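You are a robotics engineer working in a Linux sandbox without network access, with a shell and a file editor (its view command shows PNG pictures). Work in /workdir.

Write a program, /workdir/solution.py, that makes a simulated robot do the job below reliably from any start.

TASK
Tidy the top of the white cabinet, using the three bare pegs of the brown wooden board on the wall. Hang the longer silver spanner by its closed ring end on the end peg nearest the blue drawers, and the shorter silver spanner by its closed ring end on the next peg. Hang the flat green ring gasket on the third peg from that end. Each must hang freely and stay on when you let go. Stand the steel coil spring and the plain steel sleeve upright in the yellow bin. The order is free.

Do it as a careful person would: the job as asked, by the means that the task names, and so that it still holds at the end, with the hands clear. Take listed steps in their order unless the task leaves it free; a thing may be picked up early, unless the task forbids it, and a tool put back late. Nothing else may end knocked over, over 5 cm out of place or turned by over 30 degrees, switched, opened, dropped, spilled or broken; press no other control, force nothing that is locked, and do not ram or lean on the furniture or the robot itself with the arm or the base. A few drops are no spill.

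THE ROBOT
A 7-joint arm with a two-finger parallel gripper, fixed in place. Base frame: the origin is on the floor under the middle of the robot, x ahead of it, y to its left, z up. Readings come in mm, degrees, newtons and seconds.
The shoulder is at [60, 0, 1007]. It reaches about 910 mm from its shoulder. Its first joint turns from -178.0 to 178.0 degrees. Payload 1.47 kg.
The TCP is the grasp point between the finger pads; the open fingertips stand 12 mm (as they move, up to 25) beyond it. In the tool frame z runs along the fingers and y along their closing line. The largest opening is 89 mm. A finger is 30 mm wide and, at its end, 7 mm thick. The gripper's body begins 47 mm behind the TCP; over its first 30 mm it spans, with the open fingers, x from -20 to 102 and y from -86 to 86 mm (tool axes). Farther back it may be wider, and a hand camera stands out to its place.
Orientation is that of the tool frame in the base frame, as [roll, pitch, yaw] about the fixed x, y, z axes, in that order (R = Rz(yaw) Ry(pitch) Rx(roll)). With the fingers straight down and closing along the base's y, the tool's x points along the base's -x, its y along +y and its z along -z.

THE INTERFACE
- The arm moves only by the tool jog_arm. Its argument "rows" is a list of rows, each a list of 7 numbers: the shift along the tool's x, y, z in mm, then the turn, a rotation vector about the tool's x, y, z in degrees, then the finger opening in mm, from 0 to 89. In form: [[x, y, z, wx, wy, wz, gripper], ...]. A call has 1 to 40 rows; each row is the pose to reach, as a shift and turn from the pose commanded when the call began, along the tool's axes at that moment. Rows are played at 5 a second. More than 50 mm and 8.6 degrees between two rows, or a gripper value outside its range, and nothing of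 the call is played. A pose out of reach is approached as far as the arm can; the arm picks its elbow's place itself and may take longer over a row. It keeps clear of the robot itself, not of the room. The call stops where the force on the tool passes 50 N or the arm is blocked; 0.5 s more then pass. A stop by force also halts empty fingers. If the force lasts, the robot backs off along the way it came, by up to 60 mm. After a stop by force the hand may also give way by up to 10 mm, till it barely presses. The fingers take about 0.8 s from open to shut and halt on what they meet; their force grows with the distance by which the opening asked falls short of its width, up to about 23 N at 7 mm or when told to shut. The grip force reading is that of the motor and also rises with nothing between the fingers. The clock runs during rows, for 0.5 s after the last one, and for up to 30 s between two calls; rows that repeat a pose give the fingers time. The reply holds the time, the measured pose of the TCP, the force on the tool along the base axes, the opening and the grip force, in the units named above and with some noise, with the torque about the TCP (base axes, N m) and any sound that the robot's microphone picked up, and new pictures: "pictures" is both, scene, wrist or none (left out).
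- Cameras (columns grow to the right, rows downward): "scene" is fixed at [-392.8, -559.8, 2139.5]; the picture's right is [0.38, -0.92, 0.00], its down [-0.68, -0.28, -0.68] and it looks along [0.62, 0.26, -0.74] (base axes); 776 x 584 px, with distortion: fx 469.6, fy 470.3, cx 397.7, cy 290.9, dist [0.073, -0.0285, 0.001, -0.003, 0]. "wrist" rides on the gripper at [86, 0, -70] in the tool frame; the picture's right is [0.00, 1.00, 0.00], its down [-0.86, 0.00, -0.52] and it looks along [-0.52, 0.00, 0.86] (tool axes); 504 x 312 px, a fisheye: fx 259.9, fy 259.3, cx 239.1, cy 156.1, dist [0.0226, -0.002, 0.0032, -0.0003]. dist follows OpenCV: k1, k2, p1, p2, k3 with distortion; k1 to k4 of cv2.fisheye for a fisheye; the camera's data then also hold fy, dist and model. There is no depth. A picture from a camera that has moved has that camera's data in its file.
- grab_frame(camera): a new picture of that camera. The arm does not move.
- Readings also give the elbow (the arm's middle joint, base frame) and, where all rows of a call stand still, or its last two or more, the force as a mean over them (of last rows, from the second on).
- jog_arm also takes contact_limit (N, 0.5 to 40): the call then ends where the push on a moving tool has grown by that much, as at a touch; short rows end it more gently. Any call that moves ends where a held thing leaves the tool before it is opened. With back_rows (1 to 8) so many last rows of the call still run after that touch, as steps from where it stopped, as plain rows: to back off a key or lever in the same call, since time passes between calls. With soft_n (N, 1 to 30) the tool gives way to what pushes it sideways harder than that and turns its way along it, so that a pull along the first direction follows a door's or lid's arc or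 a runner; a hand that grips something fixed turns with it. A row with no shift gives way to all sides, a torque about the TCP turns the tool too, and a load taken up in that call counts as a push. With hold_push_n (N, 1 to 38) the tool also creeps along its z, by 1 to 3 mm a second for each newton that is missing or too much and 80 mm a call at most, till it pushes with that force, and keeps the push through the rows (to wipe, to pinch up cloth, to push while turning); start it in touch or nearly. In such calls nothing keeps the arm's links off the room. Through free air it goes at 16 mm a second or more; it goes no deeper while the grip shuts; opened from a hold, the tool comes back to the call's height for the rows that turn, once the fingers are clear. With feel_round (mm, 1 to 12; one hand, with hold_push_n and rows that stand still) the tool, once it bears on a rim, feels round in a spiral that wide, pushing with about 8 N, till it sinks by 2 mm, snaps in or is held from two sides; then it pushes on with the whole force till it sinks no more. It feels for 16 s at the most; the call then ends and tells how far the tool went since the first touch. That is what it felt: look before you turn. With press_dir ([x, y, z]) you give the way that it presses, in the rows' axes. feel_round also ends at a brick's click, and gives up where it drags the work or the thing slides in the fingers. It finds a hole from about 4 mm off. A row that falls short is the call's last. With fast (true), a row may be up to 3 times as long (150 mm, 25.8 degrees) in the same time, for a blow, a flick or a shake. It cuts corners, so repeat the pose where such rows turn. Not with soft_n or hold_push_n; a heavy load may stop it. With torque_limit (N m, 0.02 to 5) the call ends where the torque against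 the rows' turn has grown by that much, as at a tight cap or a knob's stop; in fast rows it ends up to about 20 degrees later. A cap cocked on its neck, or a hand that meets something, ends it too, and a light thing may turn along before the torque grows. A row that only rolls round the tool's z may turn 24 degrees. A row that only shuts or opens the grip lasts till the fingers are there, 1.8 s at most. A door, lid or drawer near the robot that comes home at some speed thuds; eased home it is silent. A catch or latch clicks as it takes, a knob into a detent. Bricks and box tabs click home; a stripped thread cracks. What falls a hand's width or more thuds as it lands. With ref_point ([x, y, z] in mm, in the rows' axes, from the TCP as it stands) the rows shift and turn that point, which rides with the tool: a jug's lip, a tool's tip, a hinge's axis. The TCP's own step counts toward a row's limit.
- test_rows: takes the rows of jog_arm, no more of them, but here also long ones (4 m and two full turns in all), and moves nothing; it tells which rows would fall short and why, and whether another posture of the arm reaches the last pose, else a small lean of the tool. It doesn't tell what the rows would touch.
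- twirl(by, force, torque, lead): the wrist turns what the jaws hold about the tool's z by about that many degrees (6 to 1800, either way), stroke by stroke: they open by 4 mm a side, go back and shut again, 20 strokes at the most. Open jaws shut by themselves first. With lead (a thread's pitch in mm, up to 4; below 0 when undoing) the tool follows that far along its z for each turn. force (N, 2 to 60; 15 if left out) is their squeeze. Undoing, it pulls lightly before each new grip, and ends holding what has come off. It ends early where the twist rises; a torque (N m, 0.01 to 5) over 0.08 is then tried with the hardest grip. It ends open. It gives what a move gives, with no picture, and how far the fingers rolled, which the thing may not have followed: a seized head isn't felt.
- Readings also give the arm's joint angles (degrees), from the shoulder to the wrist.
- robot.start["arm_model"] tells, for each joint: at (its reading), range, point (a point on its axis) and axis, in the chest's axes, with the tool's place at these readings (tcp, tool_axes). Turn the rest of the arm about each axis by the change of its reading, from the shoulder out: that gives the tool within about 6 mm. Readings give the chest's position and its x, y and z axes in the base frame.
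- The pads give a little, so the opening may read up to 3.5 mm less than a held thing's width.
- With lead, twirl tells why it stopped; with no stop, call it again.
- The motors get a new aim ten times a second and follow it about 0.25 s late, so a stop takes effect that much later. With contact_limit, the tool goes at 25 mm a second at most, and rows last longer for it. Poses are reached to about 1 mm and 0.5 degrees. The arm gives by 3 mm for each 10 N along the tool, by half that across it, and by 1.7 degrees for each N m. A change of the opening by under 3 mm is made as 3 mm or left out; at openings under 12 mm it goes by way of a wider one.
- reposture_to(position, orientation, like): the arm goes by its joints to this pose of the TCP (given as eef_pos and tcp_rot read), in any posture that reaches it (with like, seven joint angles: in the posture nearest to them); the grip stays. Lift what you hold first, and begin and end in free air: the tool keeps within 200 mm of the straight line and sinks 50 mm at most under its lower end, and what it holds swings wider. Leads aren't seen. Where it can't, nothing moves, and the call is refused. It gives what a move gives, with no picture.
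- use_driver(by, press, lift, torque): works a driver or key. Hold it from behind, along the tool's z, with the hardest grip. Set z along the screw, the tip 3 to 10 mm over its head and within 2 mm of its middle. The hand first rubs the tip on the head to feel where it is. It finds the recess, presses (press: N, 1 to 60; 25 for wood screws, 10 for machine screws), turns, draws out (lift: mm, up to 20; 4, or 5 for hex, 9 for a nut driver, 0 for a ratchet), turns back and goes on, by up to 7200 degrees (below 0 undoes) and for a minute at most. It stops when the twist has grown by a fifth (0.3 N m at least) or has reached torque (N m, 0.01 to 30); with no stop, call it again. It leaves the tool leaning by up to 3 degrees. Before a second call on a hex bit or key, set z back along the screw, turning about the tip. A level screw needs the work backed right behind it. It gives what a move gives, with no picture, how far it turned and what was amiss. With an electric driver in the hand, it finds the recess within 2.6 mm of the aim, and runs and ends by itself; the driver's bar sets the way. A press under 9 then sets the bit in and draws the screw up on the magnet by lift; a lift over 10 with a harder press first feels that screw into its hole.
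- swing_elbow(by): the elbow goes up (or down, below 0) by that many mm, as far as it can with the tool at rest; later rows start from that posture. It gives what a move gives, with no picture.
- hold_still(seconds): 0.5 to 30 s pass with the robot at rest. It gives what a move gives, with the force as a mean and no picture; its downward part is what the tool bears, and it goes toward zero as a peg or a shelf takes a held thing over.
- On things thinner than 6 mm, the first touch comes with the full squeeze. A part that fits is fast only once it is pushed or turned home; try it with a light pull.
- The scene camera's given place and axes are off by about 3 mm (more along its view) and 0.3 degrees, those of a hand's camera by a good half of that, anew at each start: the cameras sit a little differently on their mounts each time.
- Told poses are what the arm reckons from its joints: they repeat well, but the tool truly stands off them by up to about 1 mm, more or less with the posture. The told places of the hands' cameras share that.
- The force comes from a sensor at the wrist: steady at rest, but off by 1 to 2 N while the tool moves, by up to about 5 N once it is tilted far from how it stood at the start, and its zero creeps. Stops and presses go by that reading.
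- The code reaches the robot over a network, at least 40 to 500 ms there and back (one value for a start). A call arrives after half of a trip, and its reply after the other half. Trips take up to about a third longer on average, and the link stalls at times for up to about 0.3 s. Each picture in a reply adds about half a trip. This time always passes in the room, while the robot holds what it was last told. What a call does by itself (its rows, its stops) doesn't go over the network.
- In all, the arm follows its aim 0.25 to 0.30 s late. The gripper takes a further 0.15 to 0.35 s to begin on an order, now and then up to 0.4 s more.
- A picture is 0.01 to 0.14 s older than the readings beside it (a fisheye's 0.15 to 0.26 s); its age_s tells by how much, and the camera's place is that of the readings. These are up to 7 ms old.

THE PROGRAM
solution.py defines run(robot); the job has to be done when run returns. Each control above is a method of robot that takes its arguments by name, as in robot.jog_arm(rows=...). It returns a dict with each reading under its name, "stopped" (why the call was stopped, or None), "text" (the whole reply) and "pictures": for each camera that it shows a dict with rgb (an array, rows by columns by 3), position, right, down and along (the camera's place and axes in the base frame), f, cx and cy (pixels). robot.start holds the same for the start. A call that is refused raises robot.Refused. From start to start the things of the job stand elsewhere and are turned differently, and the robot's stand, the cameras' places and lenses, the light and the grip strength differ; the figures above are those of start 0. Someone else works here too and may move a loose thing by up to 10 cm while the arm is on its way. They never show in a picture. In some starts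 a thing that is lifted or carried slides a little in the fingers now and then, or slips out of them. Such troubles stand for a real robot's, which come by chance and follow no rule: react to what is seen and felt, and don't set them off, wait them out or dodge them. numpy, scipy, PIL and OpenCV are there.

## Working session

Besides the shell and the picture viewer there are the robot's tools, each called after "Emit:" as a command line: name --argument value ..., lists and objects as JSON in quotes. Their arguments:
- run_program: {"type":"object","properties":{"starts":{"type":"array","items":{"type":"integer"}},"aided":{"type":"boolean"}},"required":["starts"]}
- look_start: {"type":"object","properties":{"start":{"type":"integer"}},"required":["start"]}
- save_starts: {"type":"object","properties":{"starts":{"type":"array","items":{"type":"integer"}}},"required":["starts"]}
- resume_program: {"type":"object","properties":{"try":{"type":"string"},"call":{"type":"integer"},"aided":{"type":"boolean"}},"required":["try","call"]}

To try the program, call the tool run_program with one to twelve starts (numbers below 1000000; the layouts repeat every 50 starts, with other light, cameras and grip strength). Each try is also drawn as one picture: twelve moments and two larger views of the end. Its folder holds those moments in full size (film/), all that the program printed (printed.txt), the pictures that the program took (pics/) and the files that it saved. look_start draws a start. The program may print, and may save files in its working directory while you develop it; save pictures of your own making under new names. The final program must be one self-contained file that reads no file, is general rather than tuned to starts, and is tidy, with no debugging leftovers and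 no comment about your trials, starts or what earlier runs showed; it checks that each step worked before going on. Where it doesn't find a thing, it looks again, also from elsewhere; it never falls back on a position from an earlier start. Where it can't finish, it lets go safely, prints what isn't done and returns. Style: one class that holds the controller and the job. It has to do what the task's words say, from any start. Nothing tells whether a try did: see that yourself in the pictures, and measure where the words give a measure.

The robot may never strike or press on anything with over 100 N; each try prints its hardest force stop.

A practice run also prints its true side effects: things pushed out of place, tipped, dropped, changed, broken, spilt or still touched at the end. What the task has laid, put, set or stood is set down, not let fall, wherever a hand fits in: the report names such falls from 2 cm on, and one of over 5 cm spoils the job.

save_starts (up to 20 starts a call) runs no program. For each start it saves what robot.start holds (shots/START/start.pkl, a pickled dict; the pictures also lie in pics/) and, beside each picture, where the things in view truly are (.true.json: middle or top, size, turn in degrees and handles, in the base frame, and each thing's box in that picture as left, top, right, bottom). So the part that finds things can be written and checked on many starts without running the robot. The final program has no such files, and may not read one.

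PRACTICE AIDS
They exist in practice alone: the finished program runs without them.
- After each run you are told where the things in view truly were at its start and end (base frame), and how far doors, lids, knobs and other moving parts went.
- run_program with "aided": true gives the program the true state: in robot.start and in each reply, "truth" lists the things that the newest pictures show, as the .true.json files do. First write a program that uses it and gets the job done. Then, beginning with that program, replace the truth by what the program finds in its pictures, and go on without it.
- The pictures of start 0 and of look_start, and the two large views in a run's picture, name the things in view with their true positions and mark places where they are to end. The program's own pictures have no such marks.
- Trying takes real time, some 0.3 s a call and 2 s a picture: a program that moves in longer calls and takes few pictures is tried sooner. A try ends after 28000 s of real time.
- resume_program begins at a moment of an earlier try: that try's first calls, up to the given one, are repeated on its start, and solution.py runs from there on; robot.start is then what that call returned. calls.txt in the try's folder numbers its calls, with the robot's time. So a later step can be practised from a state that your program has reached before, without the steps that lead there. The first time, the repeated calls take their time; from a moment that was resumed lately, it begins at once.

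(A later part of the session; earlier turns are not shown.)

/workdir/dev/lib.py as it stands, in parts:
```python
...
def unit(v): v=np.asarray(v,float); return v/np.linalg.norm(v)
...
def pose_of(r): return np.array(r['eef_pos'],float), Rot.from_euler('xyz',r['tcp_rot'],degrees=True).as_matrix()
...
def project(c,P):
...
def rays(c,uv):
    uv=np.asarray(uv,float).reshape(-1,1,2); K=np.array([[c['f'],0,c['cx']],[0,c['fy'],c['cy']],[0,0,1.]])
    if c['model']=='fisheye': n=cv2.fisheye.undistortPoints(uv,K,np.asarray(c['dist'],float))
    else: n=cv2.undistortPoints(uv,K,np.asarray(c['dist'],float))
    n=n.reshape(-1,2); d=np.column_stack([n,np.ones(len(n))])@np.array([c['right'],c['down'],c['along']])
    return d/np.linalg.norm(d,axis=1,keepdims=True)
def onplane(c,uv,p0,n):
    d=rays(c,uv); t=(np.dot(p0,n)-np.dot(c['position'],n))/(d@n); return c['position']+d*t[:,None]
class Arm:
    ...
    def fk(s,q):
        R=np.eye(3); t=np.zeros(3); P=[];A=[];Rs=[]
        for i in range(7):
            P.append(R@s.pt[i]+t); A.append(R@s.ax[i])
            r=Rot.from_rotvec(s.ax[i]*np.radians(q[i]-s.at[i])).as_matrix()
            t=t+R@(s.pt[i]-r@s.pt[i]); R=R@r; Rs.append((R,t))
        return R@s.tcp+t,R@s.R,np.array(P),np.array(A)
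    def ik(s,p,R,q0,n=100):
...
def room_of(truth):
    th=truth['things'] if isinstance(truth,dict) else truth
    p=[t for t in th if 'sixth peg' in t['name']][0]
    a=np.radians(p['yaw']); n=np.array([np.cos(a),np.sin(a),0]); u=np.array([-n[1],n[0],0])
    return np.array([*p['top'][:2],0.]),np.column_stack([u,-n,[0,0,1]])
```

View /workdir/runs/004_start3/film.png

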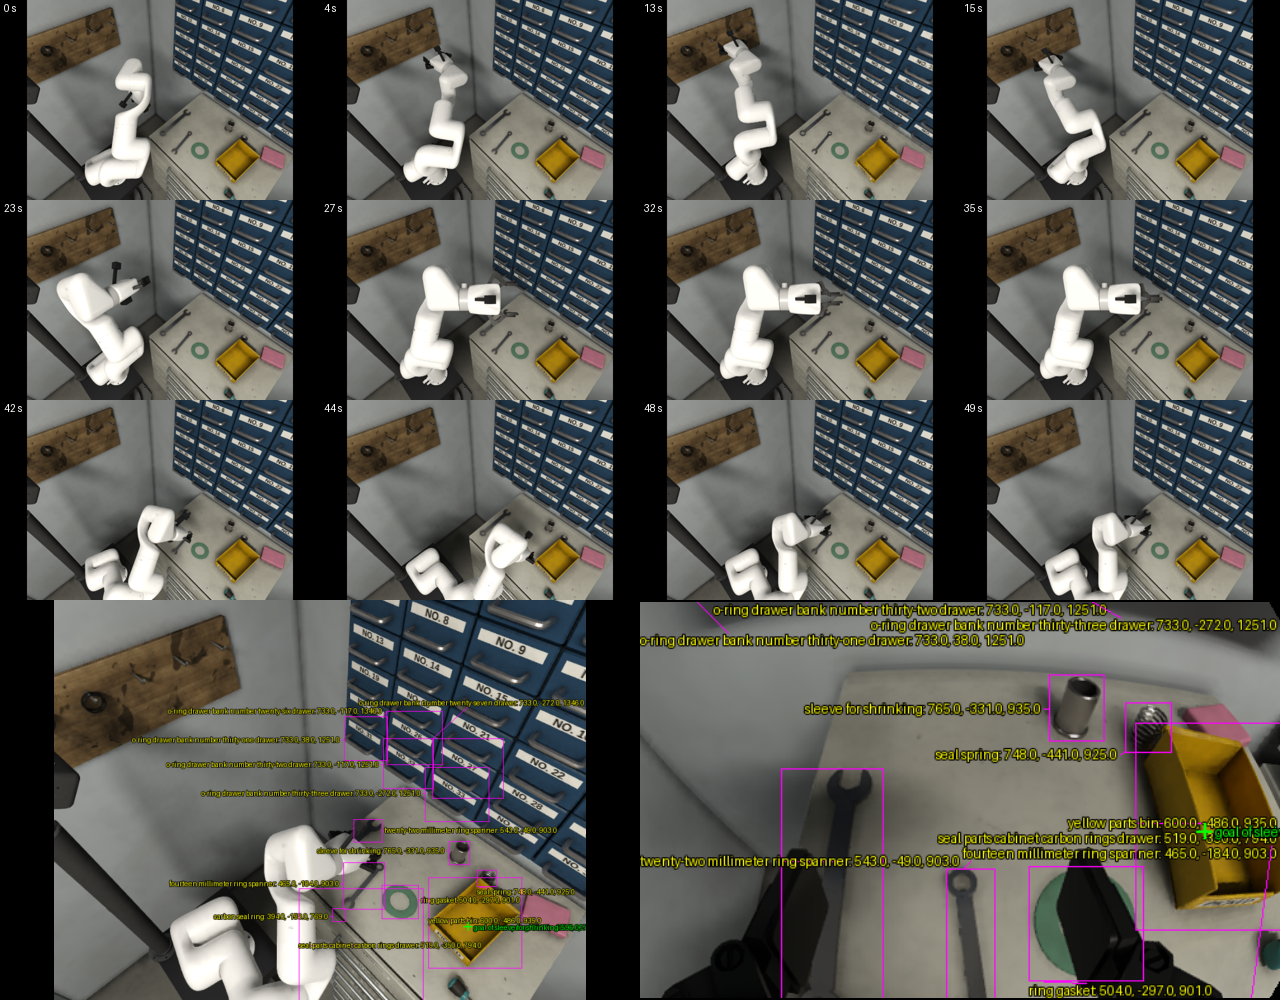

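```bash
cd /workdir; cat > dev/mont.py <<'E'
import sys,cv2,numpy as np
def mont(ims,cols,out,scale=1):
    ims=[cv2.resize(i,None,fx=scale,fy=scale,interpolation=cv2.INTER_CUBIC) if scale!=1 else i for i in ims]
    ims=[cv2.cvtColor(i,cv2.COLOR_GRAY2BGR) if i.ndim==2 else i for i in ims]
    h=max(i.shape[0] for i in ims); w=max(i.shape[1] for i in ims)
    rows=(len(ims)+cols-1)//cols; M=np.zeros((rows*h,cols*w,3),np.uint8)
    for k,i in enumerate(ims): M[k//cols*h:k//cols*h+i.shape[0],k%cols*w:k%cols*w+i.shape[1]]=i
    cv2.imwrite(out,M)
if __name__=='__main__':
    ims=[]
    for f in sys.argv[4:]:
        i=cv2.imread(f); cv2.putText(i,f.split('/')[-1][:-4],(5,14),0,0.45,(0,255,255),1); ims.append(i)
    mont(ims,int(sys.argv[2]),sys.argv[1],float(sys.argv[3]))
E
cd runs/004_start3/pics; python3 /workdir/dev/mont.py /tmp/a.png 2 1.5 00[2-68]_wrist.png 009_wrist.png; python3 - <<'E'
import cv2,sys
sys.path.insert(0,'/workdir/dev')
from mont import mont
mont([cv2.imread(f'0{k}_scene.png')[140:380,230:560] for k in (11,12,13,14)],2,'/tmp/b.png',2.2)
E
```

```text
(no output)
```

View /tmp/a.png

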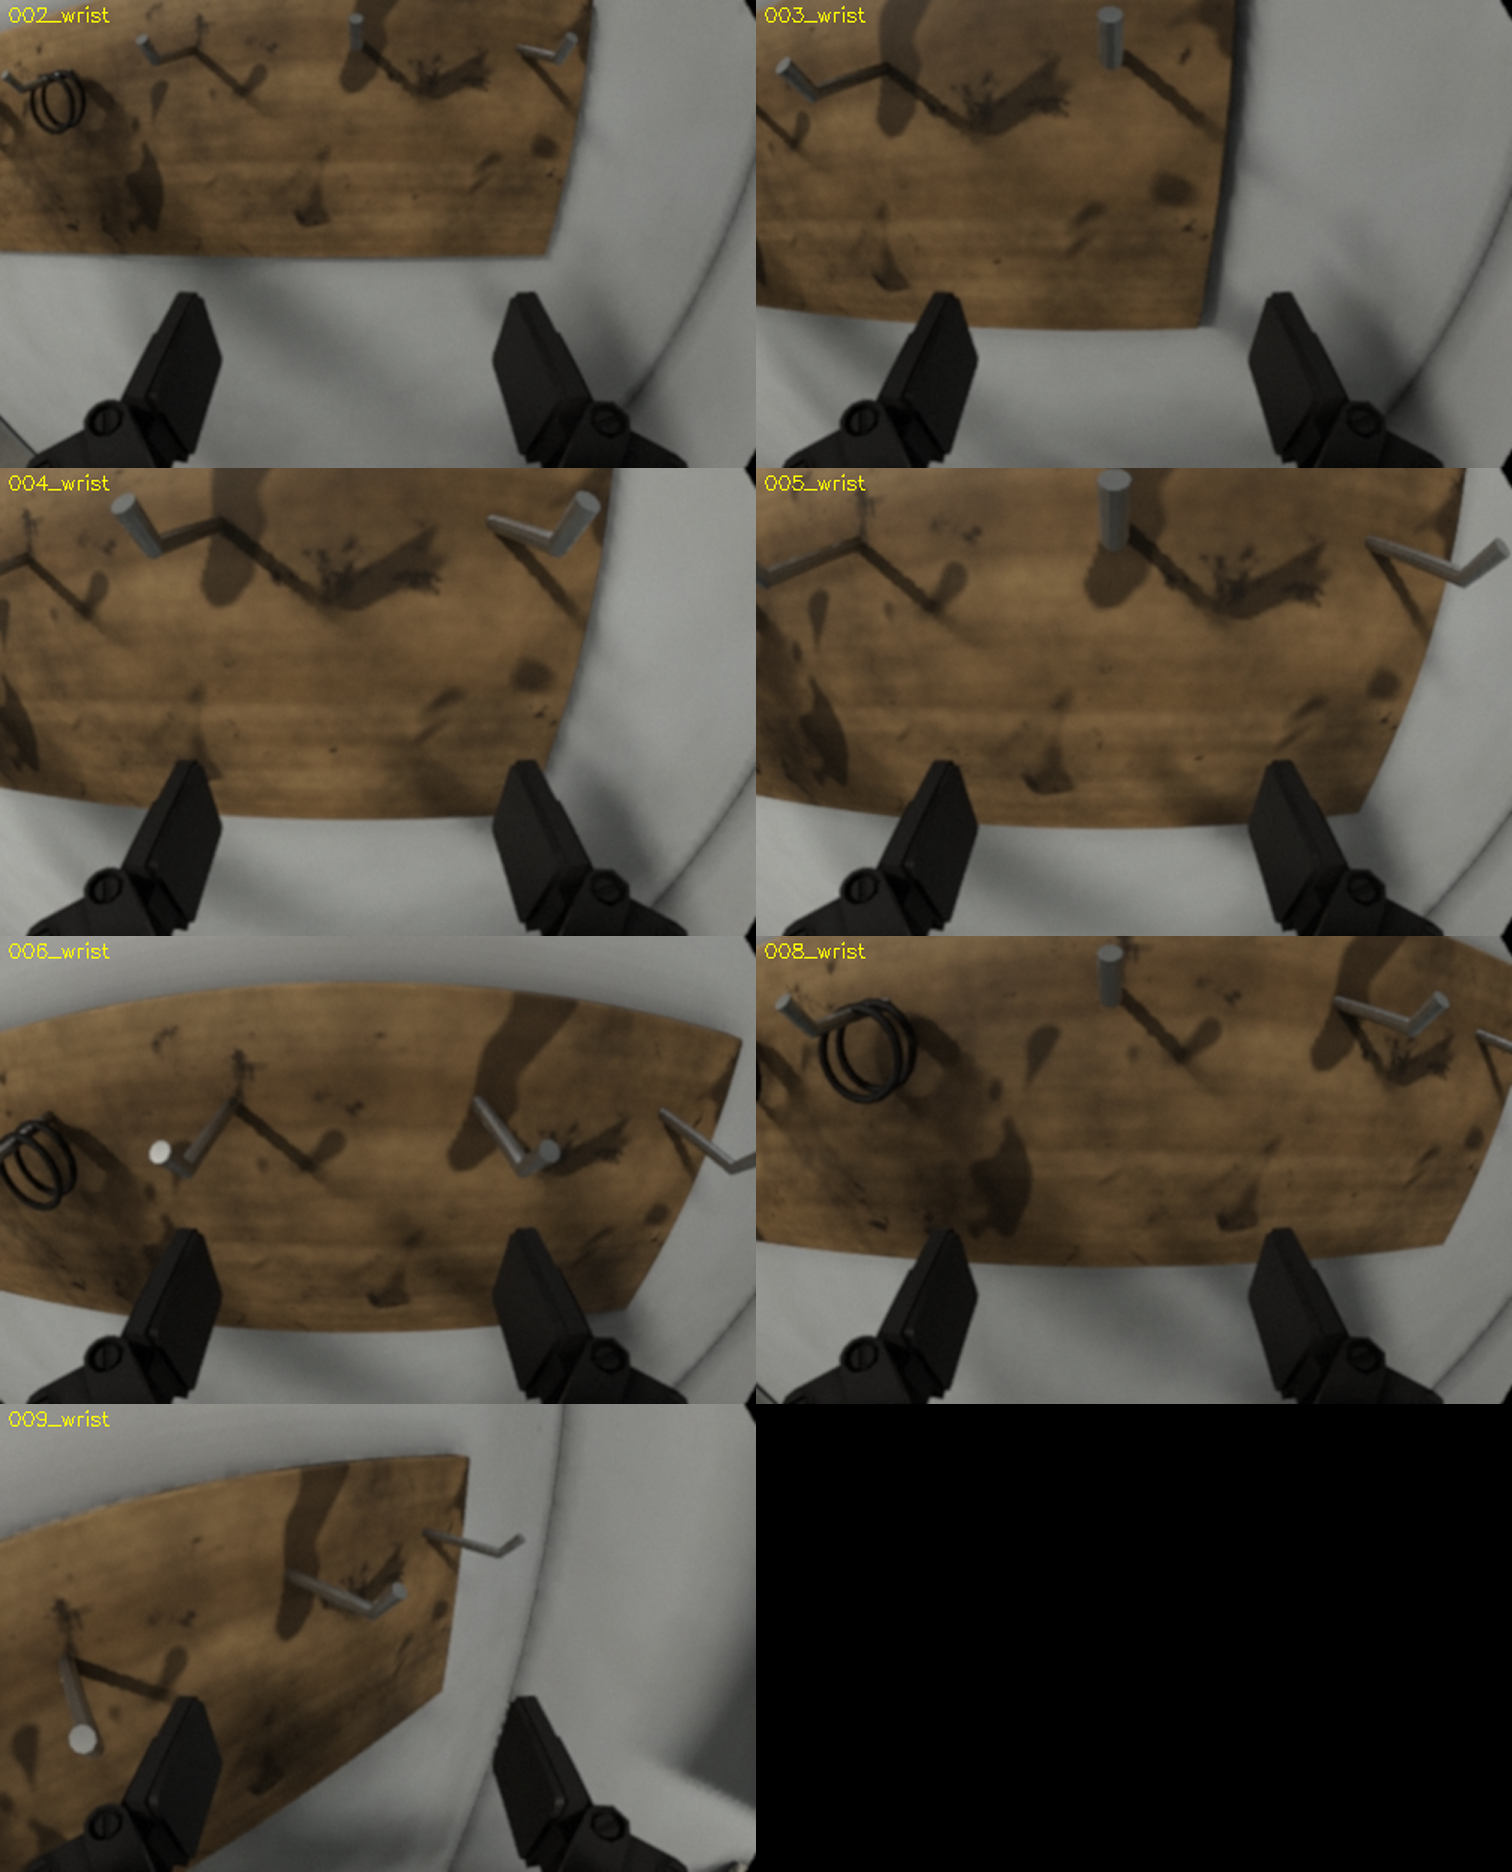

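View /tmp/b.png

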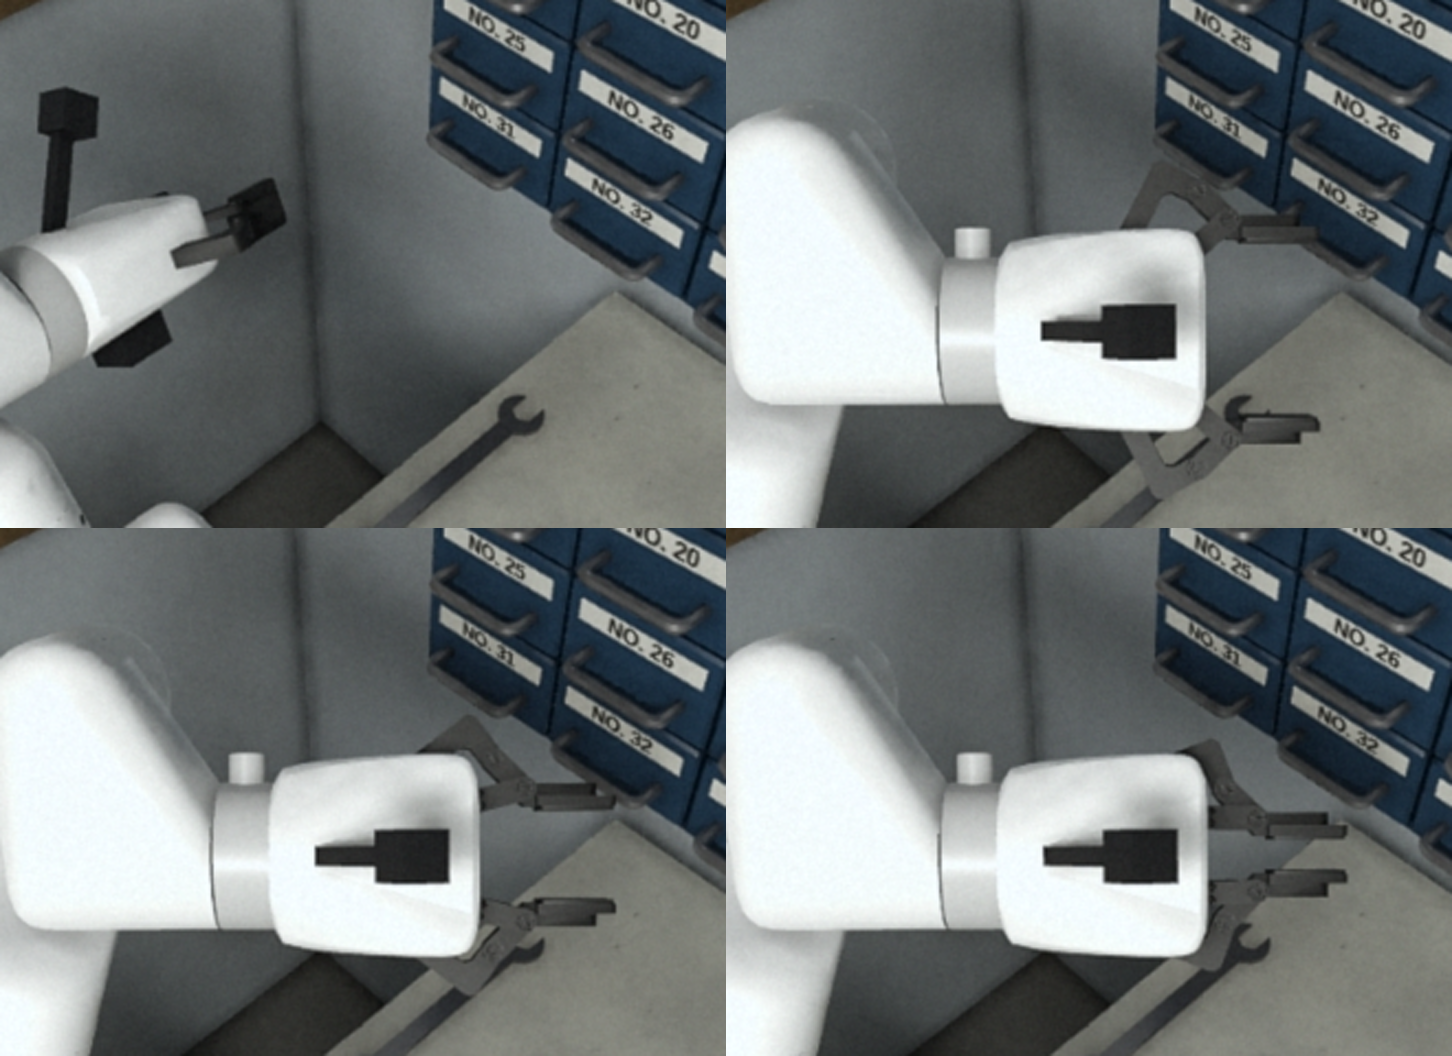

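```bash
cd /workdir; cat > /tmp/tri.py <<'E'
import sys; sys.path.insert(0,'/workdir/dev')
from lib import *
log=pickle.load(open('runs/004_start3/log.pkl','rb'))
C=[r['pictures'].get('wrist') for t,r in log]
O=np.array([525,544,0.])
def tri(obs):
    A=np.zeros((3,3));b=np.zeros(3)
    for k,uv in obs:
        d=rays(C[k],uv)[0]; M=np.eye(3)-np.outer(d,d); A+=M; b+=M@C[k]['position']
    p=np.linalg.solve(A,b); print(np.round(p-O,1),[np.round(project(C[k],p)-uv,1) for k,uv in obs]); return p
f=lambda x,y,c,r:(np.array([x-756*c,y-468*r])+.5)/1.5-.5
# peg5 tip
tri([(1,f(786,66,1,0)),(2,f(123,503,0,1)),(3,f(1114,480,1,1)),(4,f(548,1152,0,2)),(5,f(1440,999,1,2)),(6,f(399,1589,0,3))])
# peg5 bend
tri([(1,f(815,93,1,0)),(2,f(158,547,0,1)),(4,f(525,1166,0,2)),(5,f(1410,1026,1,2)),(6,f(373,1610,0,3))])
# peg5 root
tri([(1,f(886,67,1,0)),(2,f(222,524,0,1)),(4,f(479,1101,0,2)),(5,f(1337,1001,1,2)),(6,f(290,1575,0,3))])
print('peg6')
tri([(1,f(1110,15,1,0)),(2,f(588,501,0,1)),(3,f(1503,547,1,1)),(6,f(520,1538,0,3))])
tri([(2,f(555,547,0,1)),(3,f(1463,578,1,1)),(6,f(499,1553,0,3))])
tri([(2,f(490,520,0,1)),(3,f(1370,542,1,1)),(4,f(662,1112,0,2)),(6,f(427,1532,0,3))])
print('peg4')
tri([(4,f(160,1152,0,2)),(5,f(1110,954,1,2)),(6,f(82,1739,0,3))])
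print('board corners')
tri([(4,f(742,1041,0,2)),(6,f(468,1457,0,3))])
tri([(0,f(548,255,0,0)),(1,f(1198,326,1,0)),(3,f(1358,812,1,1)),(4,f(626,1308,0,2)),(5,f(1443,1243,1,2)),(6,f(442,1691,0,3))])
for t,r in log[:3]:
    p,R=pose_of(r); c=r['pictures']['wrist']; print(R.T@(c['position']-p),R.T@c['along'],R.T@c['right'])
# gripper outline
for k in (9,10,11):
    r=log[k][1]; p,R=pose_of(r); c=r['pictures']['scene']
    print(R.T@(c['position']-p), r['gripper_width'])
    ys,zs=np.meshgrid(np.arange(-130,130,.25),np.arange(-320,50,.25),indexing='ij')
    Pw=p+ys[...,None]*R[:,1]+zs[...,None]*R[:,2]
    uv=project(c,Pw).astype(np.float32); im=cv2.remap(c['rgb'][:,:,::-1],uv[...,0],uv[...,1],cv2.INTER_CUBIC)
    for z in range(-320,50,20): cv2.line(im,((z+320)*4,0),((z+320)*4,1040),(0,0,255) if z%100==0 else (0,160,160),1)
    for y in range(-120,130,20): cv2.line(im,(0,(y+130)*4),(1480,(y+130)*4),(0,0,255) if y%100==0 else (0,160,160),1)
    cv2.imwrite(f'/tmp/g{k}.png',im)
E
python3 /tmp/tri.py; cd runs/004_start3/pics; python3 /workdir/dev/mont.py /tmp/a.png 2 1.5 01[5-9]_wrist.png 020_wrist.png
```

```text
[-131.4  -42.9 1417. ] [array([-0.3, -1. ]), array([0.9, 1. ]), array([ 0.1, -0.4]), array([0.5, 0.1]), array([ 0.9, -0.9]), array([-1.3,  1.6])]
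[-130.8  -27.3 1401.5] [array([ 1. , -0.8]), array([-0.9, -0.7]), array([-0.1,  1.2]), array([ 1.4, -0.2]), array([-1.4,  0.8])]
[-131.2   39.  1402. ] [array([ 1.3, -0. ]), array([-1.9, -0.5]), array([0.1, 1.6]), array([ 1.4, -0.1]), array([-1.5, -0.6])]
peg6
[-6.0000e-01 -4.3700e+01  1.4175e+03] [array([ 1.7, -0.3]), array([-2.8,  0.5]), array([-0.4, -0.5]), array([0.9, 0. ])]
[ 2.0000e-01 -2.7900e+01  1.4014e+03] [array([ 0.2, -0.5]), array([ 0.6, -0.4]), array([-0.4,  0.5])]
[  -2.5   36.1 1403.2] [array([-0.5,  0.4]), array([ 0.8, -1.6]), array([1.1, 1.7]), array([-1.5, -0.2])]
peg4
[-261.8  -43.2 1416.7] [array([1.7, 1.2]), array([ 0.2, -1.5]), array([-1.7,  0.9])]
board corners
[  62.5   40.  1461.3] [array([-0.1,  0.1]), array([ 0. , -0.1])]
[  64.3   41.1 1202.5] [array([-1.3,  0. ]), array([0.5, 1. ]), array([ 0.4, -0.5]), array([0.7, 0.2]), array([0.5, 0.1]), array([-0.6, -0.2])]
[ 84.6         -0.42321973 -70.59936887] [-5.14300000e-01  1.96795587e-04  8.57600963e-01] [-1.00000000e-04  1.00000092e+00 -3.45330498e-04]
[ 84.56575216  -0.11846414 -70.60190881] [-5.15911292e-01  1.31493733e-04  8.56592675e-01] [-1.21197597e-03  1.00000648e+00 -9.05875914e-04]
[ 84.8         -0.67747673 -70.20128934] [-5.17500000e-01  8.06519014e-04  8.55702711e-01] [1.70000000e-03 1.00000144e+00 4.53309551e-05]
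[ 620.19808589   -5.10516041 -100.0126072 ] 88.8
[620.14745745  -2.24694059 -99.06292078] 45.2
[ 620.2839085    -2.39737303 -100.1937396 ] 15.2
```

View /tmp/g10.png

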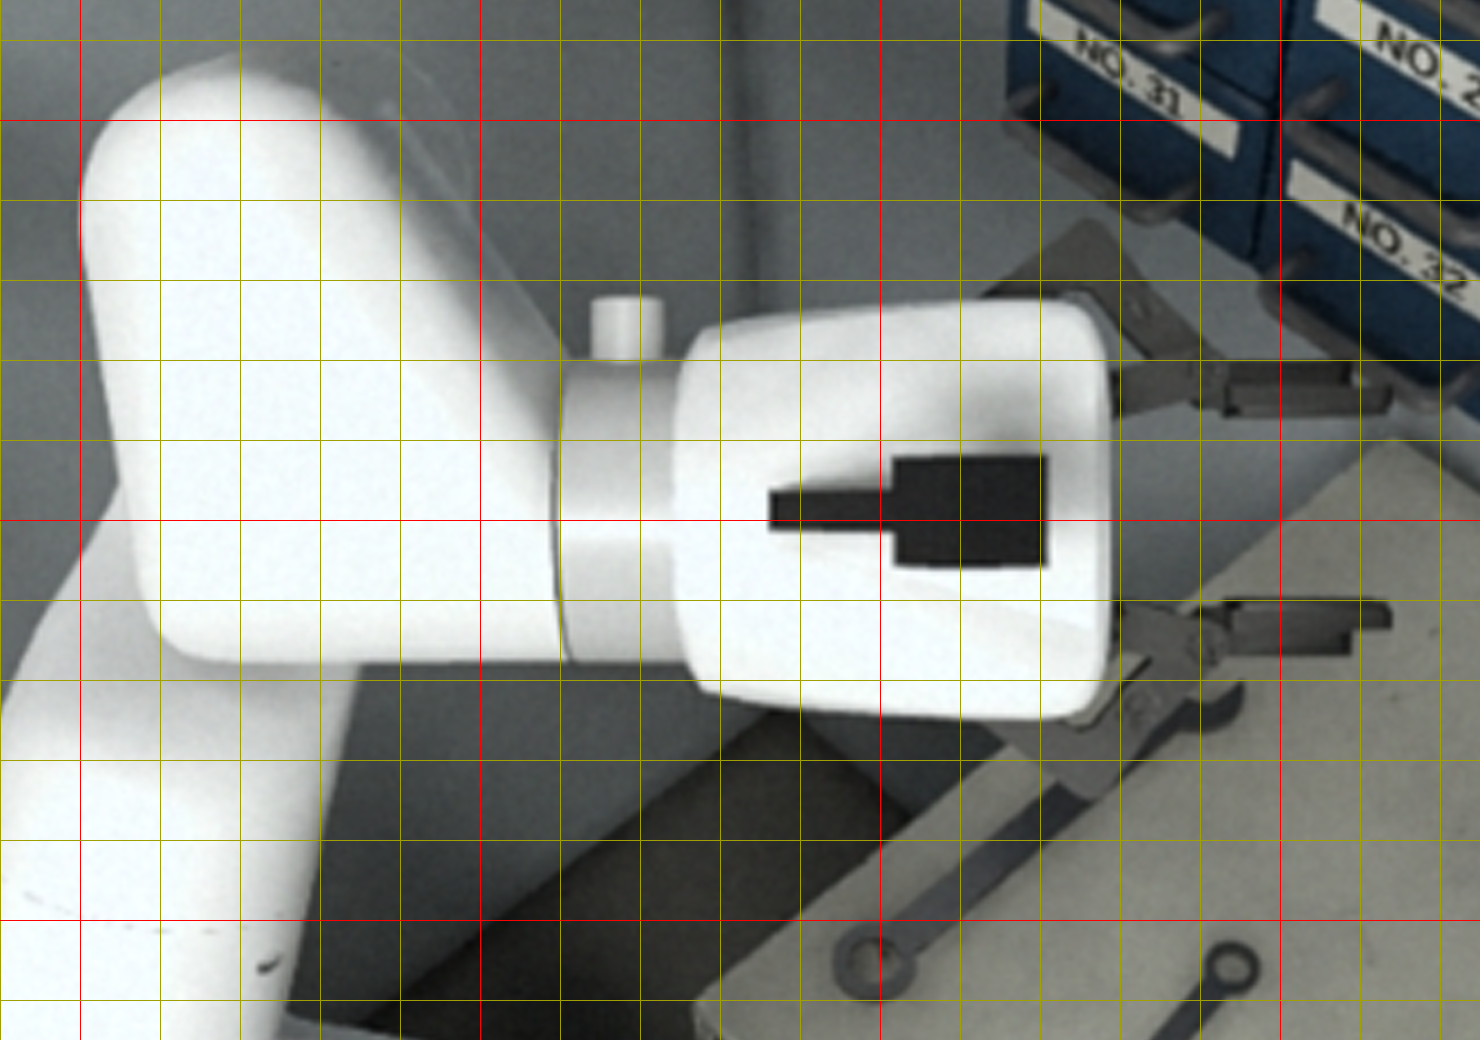

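View /tmp/a.png

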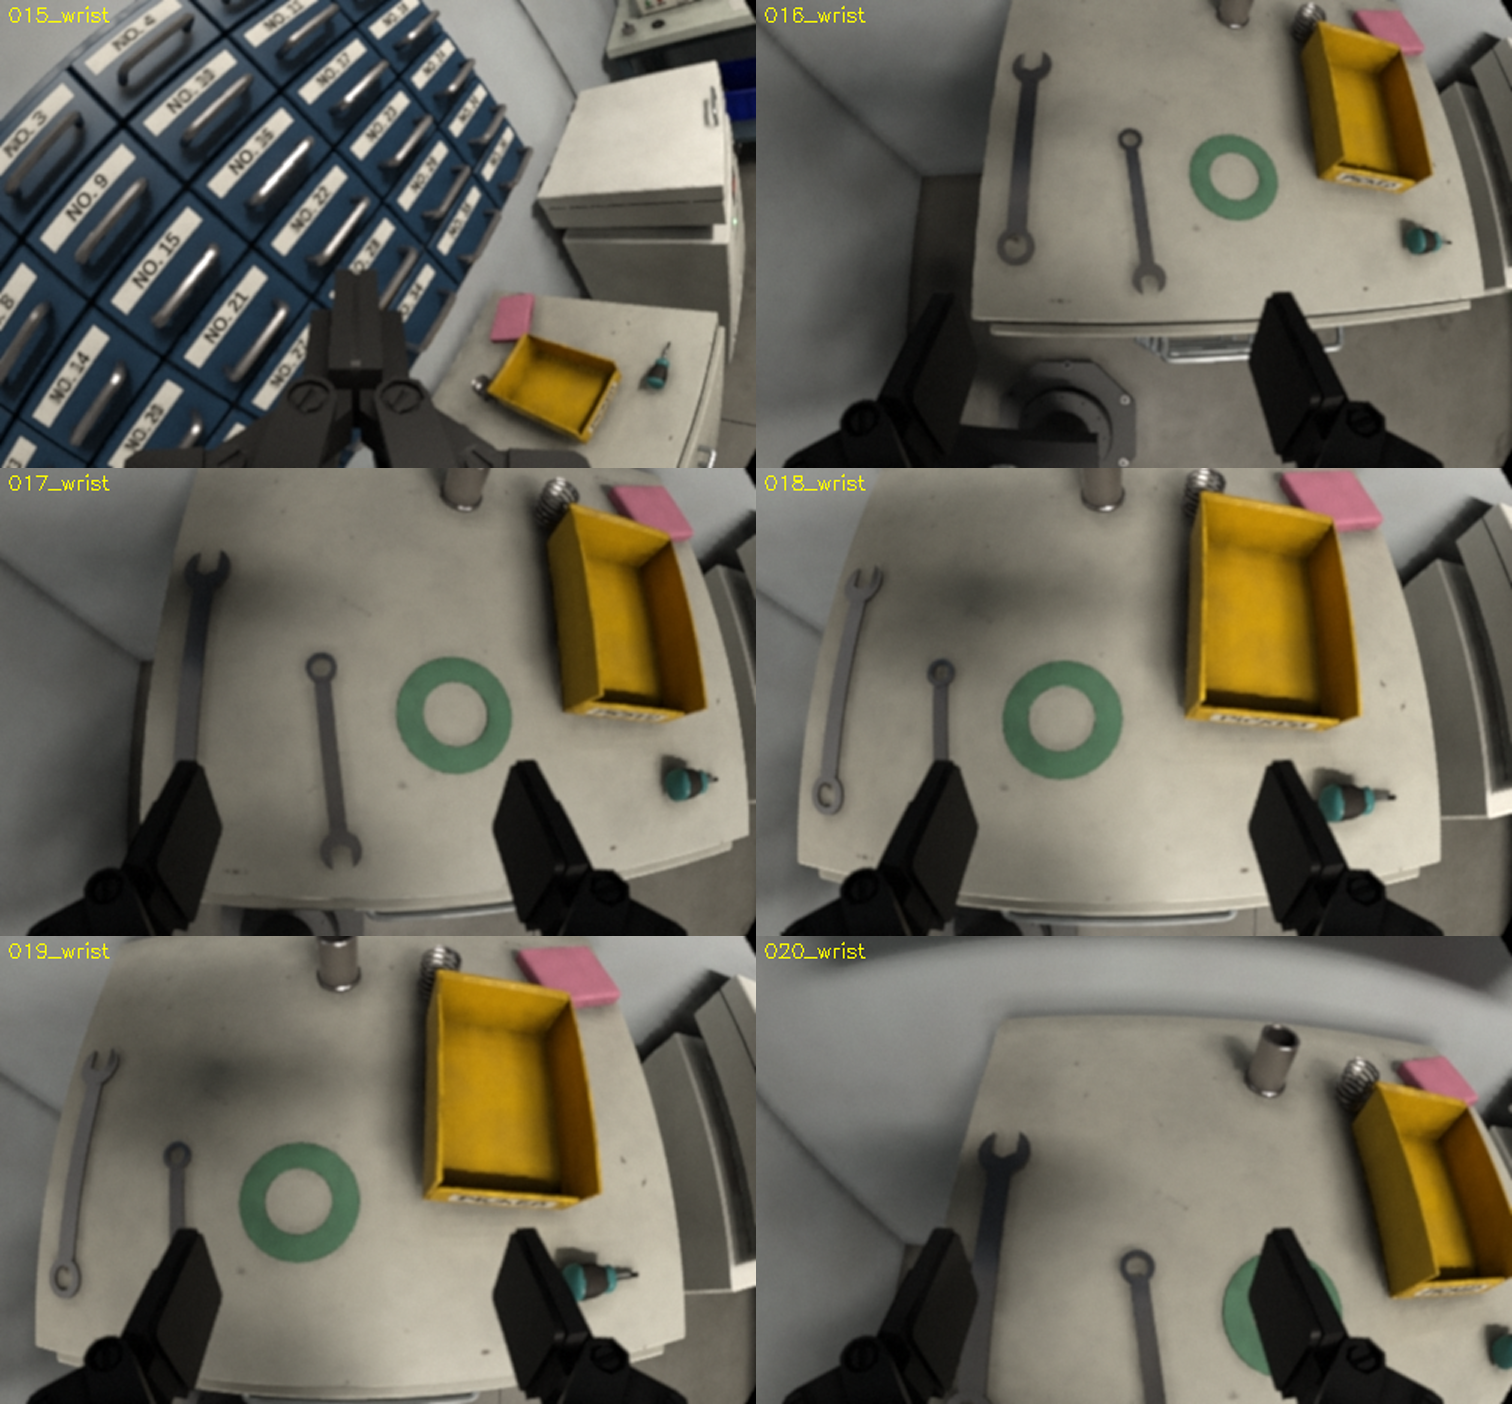

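```bash
cd /workdir; cat > /tmp/ik.py <<'E'
import sys; sys.path.insert(0,'/workdir/dev')
from lib import *
np.set_printoptions(precision=1,suppress=True,linewidth=200)
log=pickle.load(open('runs/004_start3/log.pkl','rb'))
st=pickle.load(open('shots/3/start.pkl','rb')); A=Arm(st)
prev=st
for t,r in log:
    p0,R0=pose_of(prev); p1,R1=pose_of(r); q=np.array(prev['joint angles']); q1=np.array(r['joint angles'])
    pf,Rf,P,Ax=A.fk(q1)
    w=Rot.from_matrix(R0.T@R1).as_rotvec()
    pa,Ra,_,_=A.fk(q)
    for k in range(1,41):
        q,e=A.ik(pa+(pf-pa)*k/40,R0@Rot.from_rotvec(w*k/40).as_matrix(),q)
    def sw(q):
        _,_,P,_=A.fk(q); d=unit(P[5]-P[1]); up=unit(np.array([0,0,1.])-d[2]*d); e=P[3]-P[1]; return np.degrees(np.arctan2(e@np.cross(d,up),e@up))
    c=r['pictures'].get('wrist')
    print('fkerr',pf-p1,'pred',q,'real',q1,'swivel %.0f -> pred %.0f real %.0f'%(sw(prev['joint angles']),sw(q),sw(q1)), R1.T@(c['position']-p1) if c else '')
    prev=r
print(log[0][1].keys())
E
python3 /tmp/ik.py
```

```text
fkerr [-0.7  0.3  0.6] pred [ 79.1 -35.1 -37.6 120.8  71.2  42.6 -92.4] real [ 78.6 -34.8 -37.5 120.8  71.9  43.2 -92.9] swivel 64 -> pred 33 real 32 [ 84.6  -0.4 -70.6]
fkerr [ 0.2 -0.2 -0.4] pred [ 81.9  13.9 -65.6  88.7 104.1  74.1 -94.5] real [ 82.7  14.3 -66.8  88.7 104.5  74.5 -94.3] swivel 32 -> pred -16 real -17 [ 84.6  -0.1 -70.6]
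fkerr [ 0.   0.1 -0.5] pred [ 98.8  -4.  -62.   98.3  91.3  52.9 -98. ] real [ 98.8  -4.  -62.   98.2  91.1  52.9 -97.9] swivel -17 -> pred 5 real 5 [ 84.8  -0.7 -70.2]
fkerr [0.1 0.  0.1] pred [ 99.3 -17.9 -46.6 107.8  84.4  34.9 -99. ] real [101.6 -18.7 -48.1 107.8  83.4  34.  -98.8] swivel 5 -> pred 18 real 19 [ 84.9  -0.6 -70.6]
fkerr [ 0.6 -0.3 -0. ] pred [ 95.8 -25.5 -32.5 109.2  71.   24.9 -83.8] real [ 95.  -25.3 -32.  109.2  71.2  25.1 -83.8] swivel 19 -> pred 22 real 22 [ 85.   -0.5 -70.2]
fkerr [ 0.3 -0.3  0.1] pred [ 97.2 -37.4 -24.  126.1  81.   12.  -95.4] real [ 98.4 -37.8 -24.7 126.2  80.5  11.3 -95.5] swivel 22 -> pred 25 real 26 [ 84.8  -0.4 -70.6]
fkerr [-0.6  0.5  0.2] pred [  57.2  -10.9   21.8   94.5  102.4  -34.1 -100.1] real [102.4 -10.6 -15.7  95.3  92.8 -41.6 -97.7] swivel 26 -> pred -6 real 4 [ 85.   -0.5 -70.8]
fkerr [ 0.5 -0.2 -0. ] pred [ 139.4  -69.9  -28.3  118.5  115.7  -38.5 -154.5] real [ 139.1  -69.7  -28.3  118.6  115.7  -38.3 -154.4] swivel 4 -> pred 98 real 98 
fkerr [-0.2 -0.5 -0.2] pred [  91.5  -43.6   -4.    79.4  108.   -92.  -172. ] real [  93.   -43.6   -3.9   79.5  106.7  -94.8 -175.6] swivel 98 -> pred 133 real 133 [ 84.9  -0.7 -71.2]
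fkerr [0.1 0.3 0.6] pred [  76.7  -34.4  -27.6   62.9   76.   -81.  -106.1] real [  66.7  -31.6  -29.    63.5   85.5  -75.1 -104.6] swivel 133 -> pred 88 real 75 
fkerr [-0.3 -0.2 -0.2] pred [  66.8  -31.4  -29.1   63.3   85.5  -75.1 -104.8] real [  66.8  -31.4  -29.1   63.2   85.6  -75.1 -104.7] swivel 75 -> pred 75 real 75 [ 84.8   0.5 -71.3]
fkerr [-0.1 -0.2  0.1] pred [  67.   -31.3  -29.4   63.    85.6  -74.9 -104.9] real [  66.9  -31.3  -29.4   63.1   85.6  -74.9 -104.8] swivel 75 -> pred 75 real 75 [ 84.8   0.3 -71.3]
fkerr [-0.1 -0.2  0.1] pred [  66.9  -31.3  -29.4   63.    85.7  -74.9 -104.9] real [  66.9  -31.3  -29.4   63.1   85.6  -74.9 -104.8] swivel 75 -> pred 75 real 75 [ 84.8   0.3 -71.3]
fkerr [0.2 0.1 0.3] pred [  72.9  -69.1  -24.1  116.   121.3  -92.  -145.8] real [  64.   -65.   -26.2  114.8  127.2  -85.1 -151.6] swivel 75 -> pred 103 real 94 [ 84.4  -0.3 -70.9]
fkerr [ 0.3  0.1 -0.3] pred [  71.5  -65.6  -45.3  114.2  115.4  -73.9 -155.1] real [  71.3  -65.3  -45.4  114.1  115.7  -73.6 -155.4] swivel 94 -> pred 86 real 86 [ 84.8  -0.  -70.9]
fkerr [ 0.2  0.2 -0. ] pred [  86.9  -80.8  -41.8   89.1   98.4  -92.  -172. ] real [  88.6  -82.3  -39.9   89.2   96.1  -94.8 -175.4] swivel 86 -> pred 121 real 124 [ 84.7  -0.2 -70.9]
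fkerr [-0.1 -0.5 -0.3] pred [  87.8  -83.4  -40.1   90.1   95.6  -92.  -172. ] real [  89.7  -85.   -38.    90.2   93.1  -94.8 -175.5] swivel 124 -> pred 124 real 128 [ 84.6  -0.3 -71.1]
fkerr [-0.  -0.   0.1] pred [  87.8  -92.1  -41.2  139.1   79.6  -79.5 -132.9] real [  77.8  -83.   -44.2  139.6   85.2  -67.2 -130.8] swivel 128 -> pred 108 real 94 [ 84.5  -0.1 -70.8]
dict_keys(['stopped', 'text', 'time', 'eef_pos', 'tcp_rot', 'force', 'wrist_torque', 'gripper_width', 'finger_force', 'joint angles', 'elbow', "joints allow a turn about the tool's z of", 'chest position', 'chest axes', 'truth', 'pictures'])
```

```bash
cd /workdir; cat > dev/ov.py <<'E'
import sys; sys.path.insert(0,'/workdir/dev')
from lib import *
import json
from mont import mont
def truth(i):
    T={}
    for c in ('scene','wrist'):
        for th in json.load(open(f'/workdir/shots/{i}/pics/000_{c}.true.json'))['things']: T[th['name']]=th
    return T
def load(i):
    st=pickle.load(open(f'/workdir/shots/{i}/start.pkl','rb')); T=truth(i); O,W=room_of(list(T.values())); return st,T,O,W
def drawbox(im,c,O,W,lo,hi,col,s=1):
    import itertools
    for ax in range(3):
        o=[a for a in range(3) if a!=ax]
        for a,b in itertools.product((0,1),(0,1)):
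            P=np.zeros((30,3)); P[:,ax]=np.linspace(lo[ax],hi[ax],30); P[:,o[0]]=(lo,hi)[a][o[0]]; P[:,o[1]]=(lo,hi)[b][o[1]]
            Pw=O+P@W.T; ok=(Pw-c['position'])@c['along']>0.55*np.linalg.norm(Pw-c['position'],axis=1)
            if ok.sum()>1: cv2.polylines(im,[np.round(((project(c,Pw[ok])+.5)*s-.5)*16).astype(np.int32)],False,col,1,cv2.LINE_AA,4)
E
cat > /tmp/o.py <<'E'
import sys; sys.path.insert(0,'/workdir/dev')
from ov import *
np.set_printoptions(precision=0,suppress=True,linewidth=200)
L={i:load(i) for i in range(30)}
def tri(obs,base=False):
    A=np.zeros((3,3));b=np.zeros(3)
    for k,uv in obs:
        st,T,O,W=L[k]; c=st['pictures']['scene']
        if base: O=np.zeros(3);W=np.eye(3)
        d=W.T@rays(c,uv)[0]; M=np.eye(3)-np.outer(d,d); A+=M; b+=M@(W.T@(c['position']-O))
    return np.linalg.solve(A,b)
def onz(k,uv,z,base=False):
    st,T,O,W=L[k]; c=st['pictures']['scene']
    if base: O=np.zeros(3);W=np.eye(3)
    return W.T@(onplane(c,uv,[0,0,z],np.array([0,0,1.]))[0]-O)
print('table corners',onz(6,(317,381),900),onz(6,(495,291),900),onz(6,(743,484),900),onz(4,(378,443),900),onz(4,(534,359),900),onz(11,(1184-776,1128-584),900),onz(11,(1395-776,1080-584),900),onz(5,(1192-776,577),900))
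print('bank top',tri([(0,(514,37)),(4,(463,12)),(11,(1215-776,644-584))]),tri([(0,(609,19)),(11,(1288-776,638-584))]))
print('bank bottom',tri([(1,(1490-776,463)),(5,(1449-776,521)),(7,(1460-776,1077-584)),(11,(1356-776,1033-584))]))
print('mast foot',tri([(0,(204,476)),(4,(209,473)),(11,(941-776,1047-584)),(1,(898-776,501))],True))
print('mast top',tri([(0,(99,340)),(4,(165,236)),(11,(907-776,843-584)),(5,(873-776,178))],True))
print('mast head',tri([(0,(88,278)),(4,(175,167)),(11,(912-776,787-584)),(5,(857-776,105))],True))
print('plate',[onz(1,(a-776,b),740,True) for a,b in ((1032,541),(1055,425),(920,417),(880,510))])
ims=[]
for i in (4,6,11,16):
    st,T,O,W=L[i]; c=st['pictures']['scene']; im=cv2.resize(c['rgb'][:,:,::-1],None,fx=1.25,fy=1.25,interpolation=cv2.INTER_CUBIC)
    drawbox(im,c,O,W,(-715,40,1200),(65,60,1460),(0,255,0),1.25)
    drawbox(im,c,O,W,(140,-1370,1195),(410,-420,1785),(0,255,255),1.25)
    drawbox(im,c,O,W,(-190,-1270,0),(400,-550,900),(0,0,255),1.25)
    drawbox(im,c,O,W,(410,60,0),(410,60,2000),(255,0,255),1.25)
    ims.append(im)
mont(ims,2,'/tmp/a.png')
E
python3 /tmp/o.py
```

```text
table corners [-187. -551.  900.] [ 360. -561.  900.] [  355. -1245.   900.] [-183. -552.  900.] [ 355. -555.  900.] [ -186. -1246.   900.] [  363. -1248.   900.] [ -192. -1250.   900.]
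bank top [ 157. -419. 1797.] [ 373. -419. 1799.]
bank bottom [  148. -1379.  1213.]
mast foot [-93. 196. 707.]
mast top [-104.  167. 1402.]
mast head [ -65.  151. 1546.]
plate [array([-150., -171.,  740.]), array([ 156., -131.,  740.]), array([120., 235., 740.]), array([-137.,  214.,  740.])]
```

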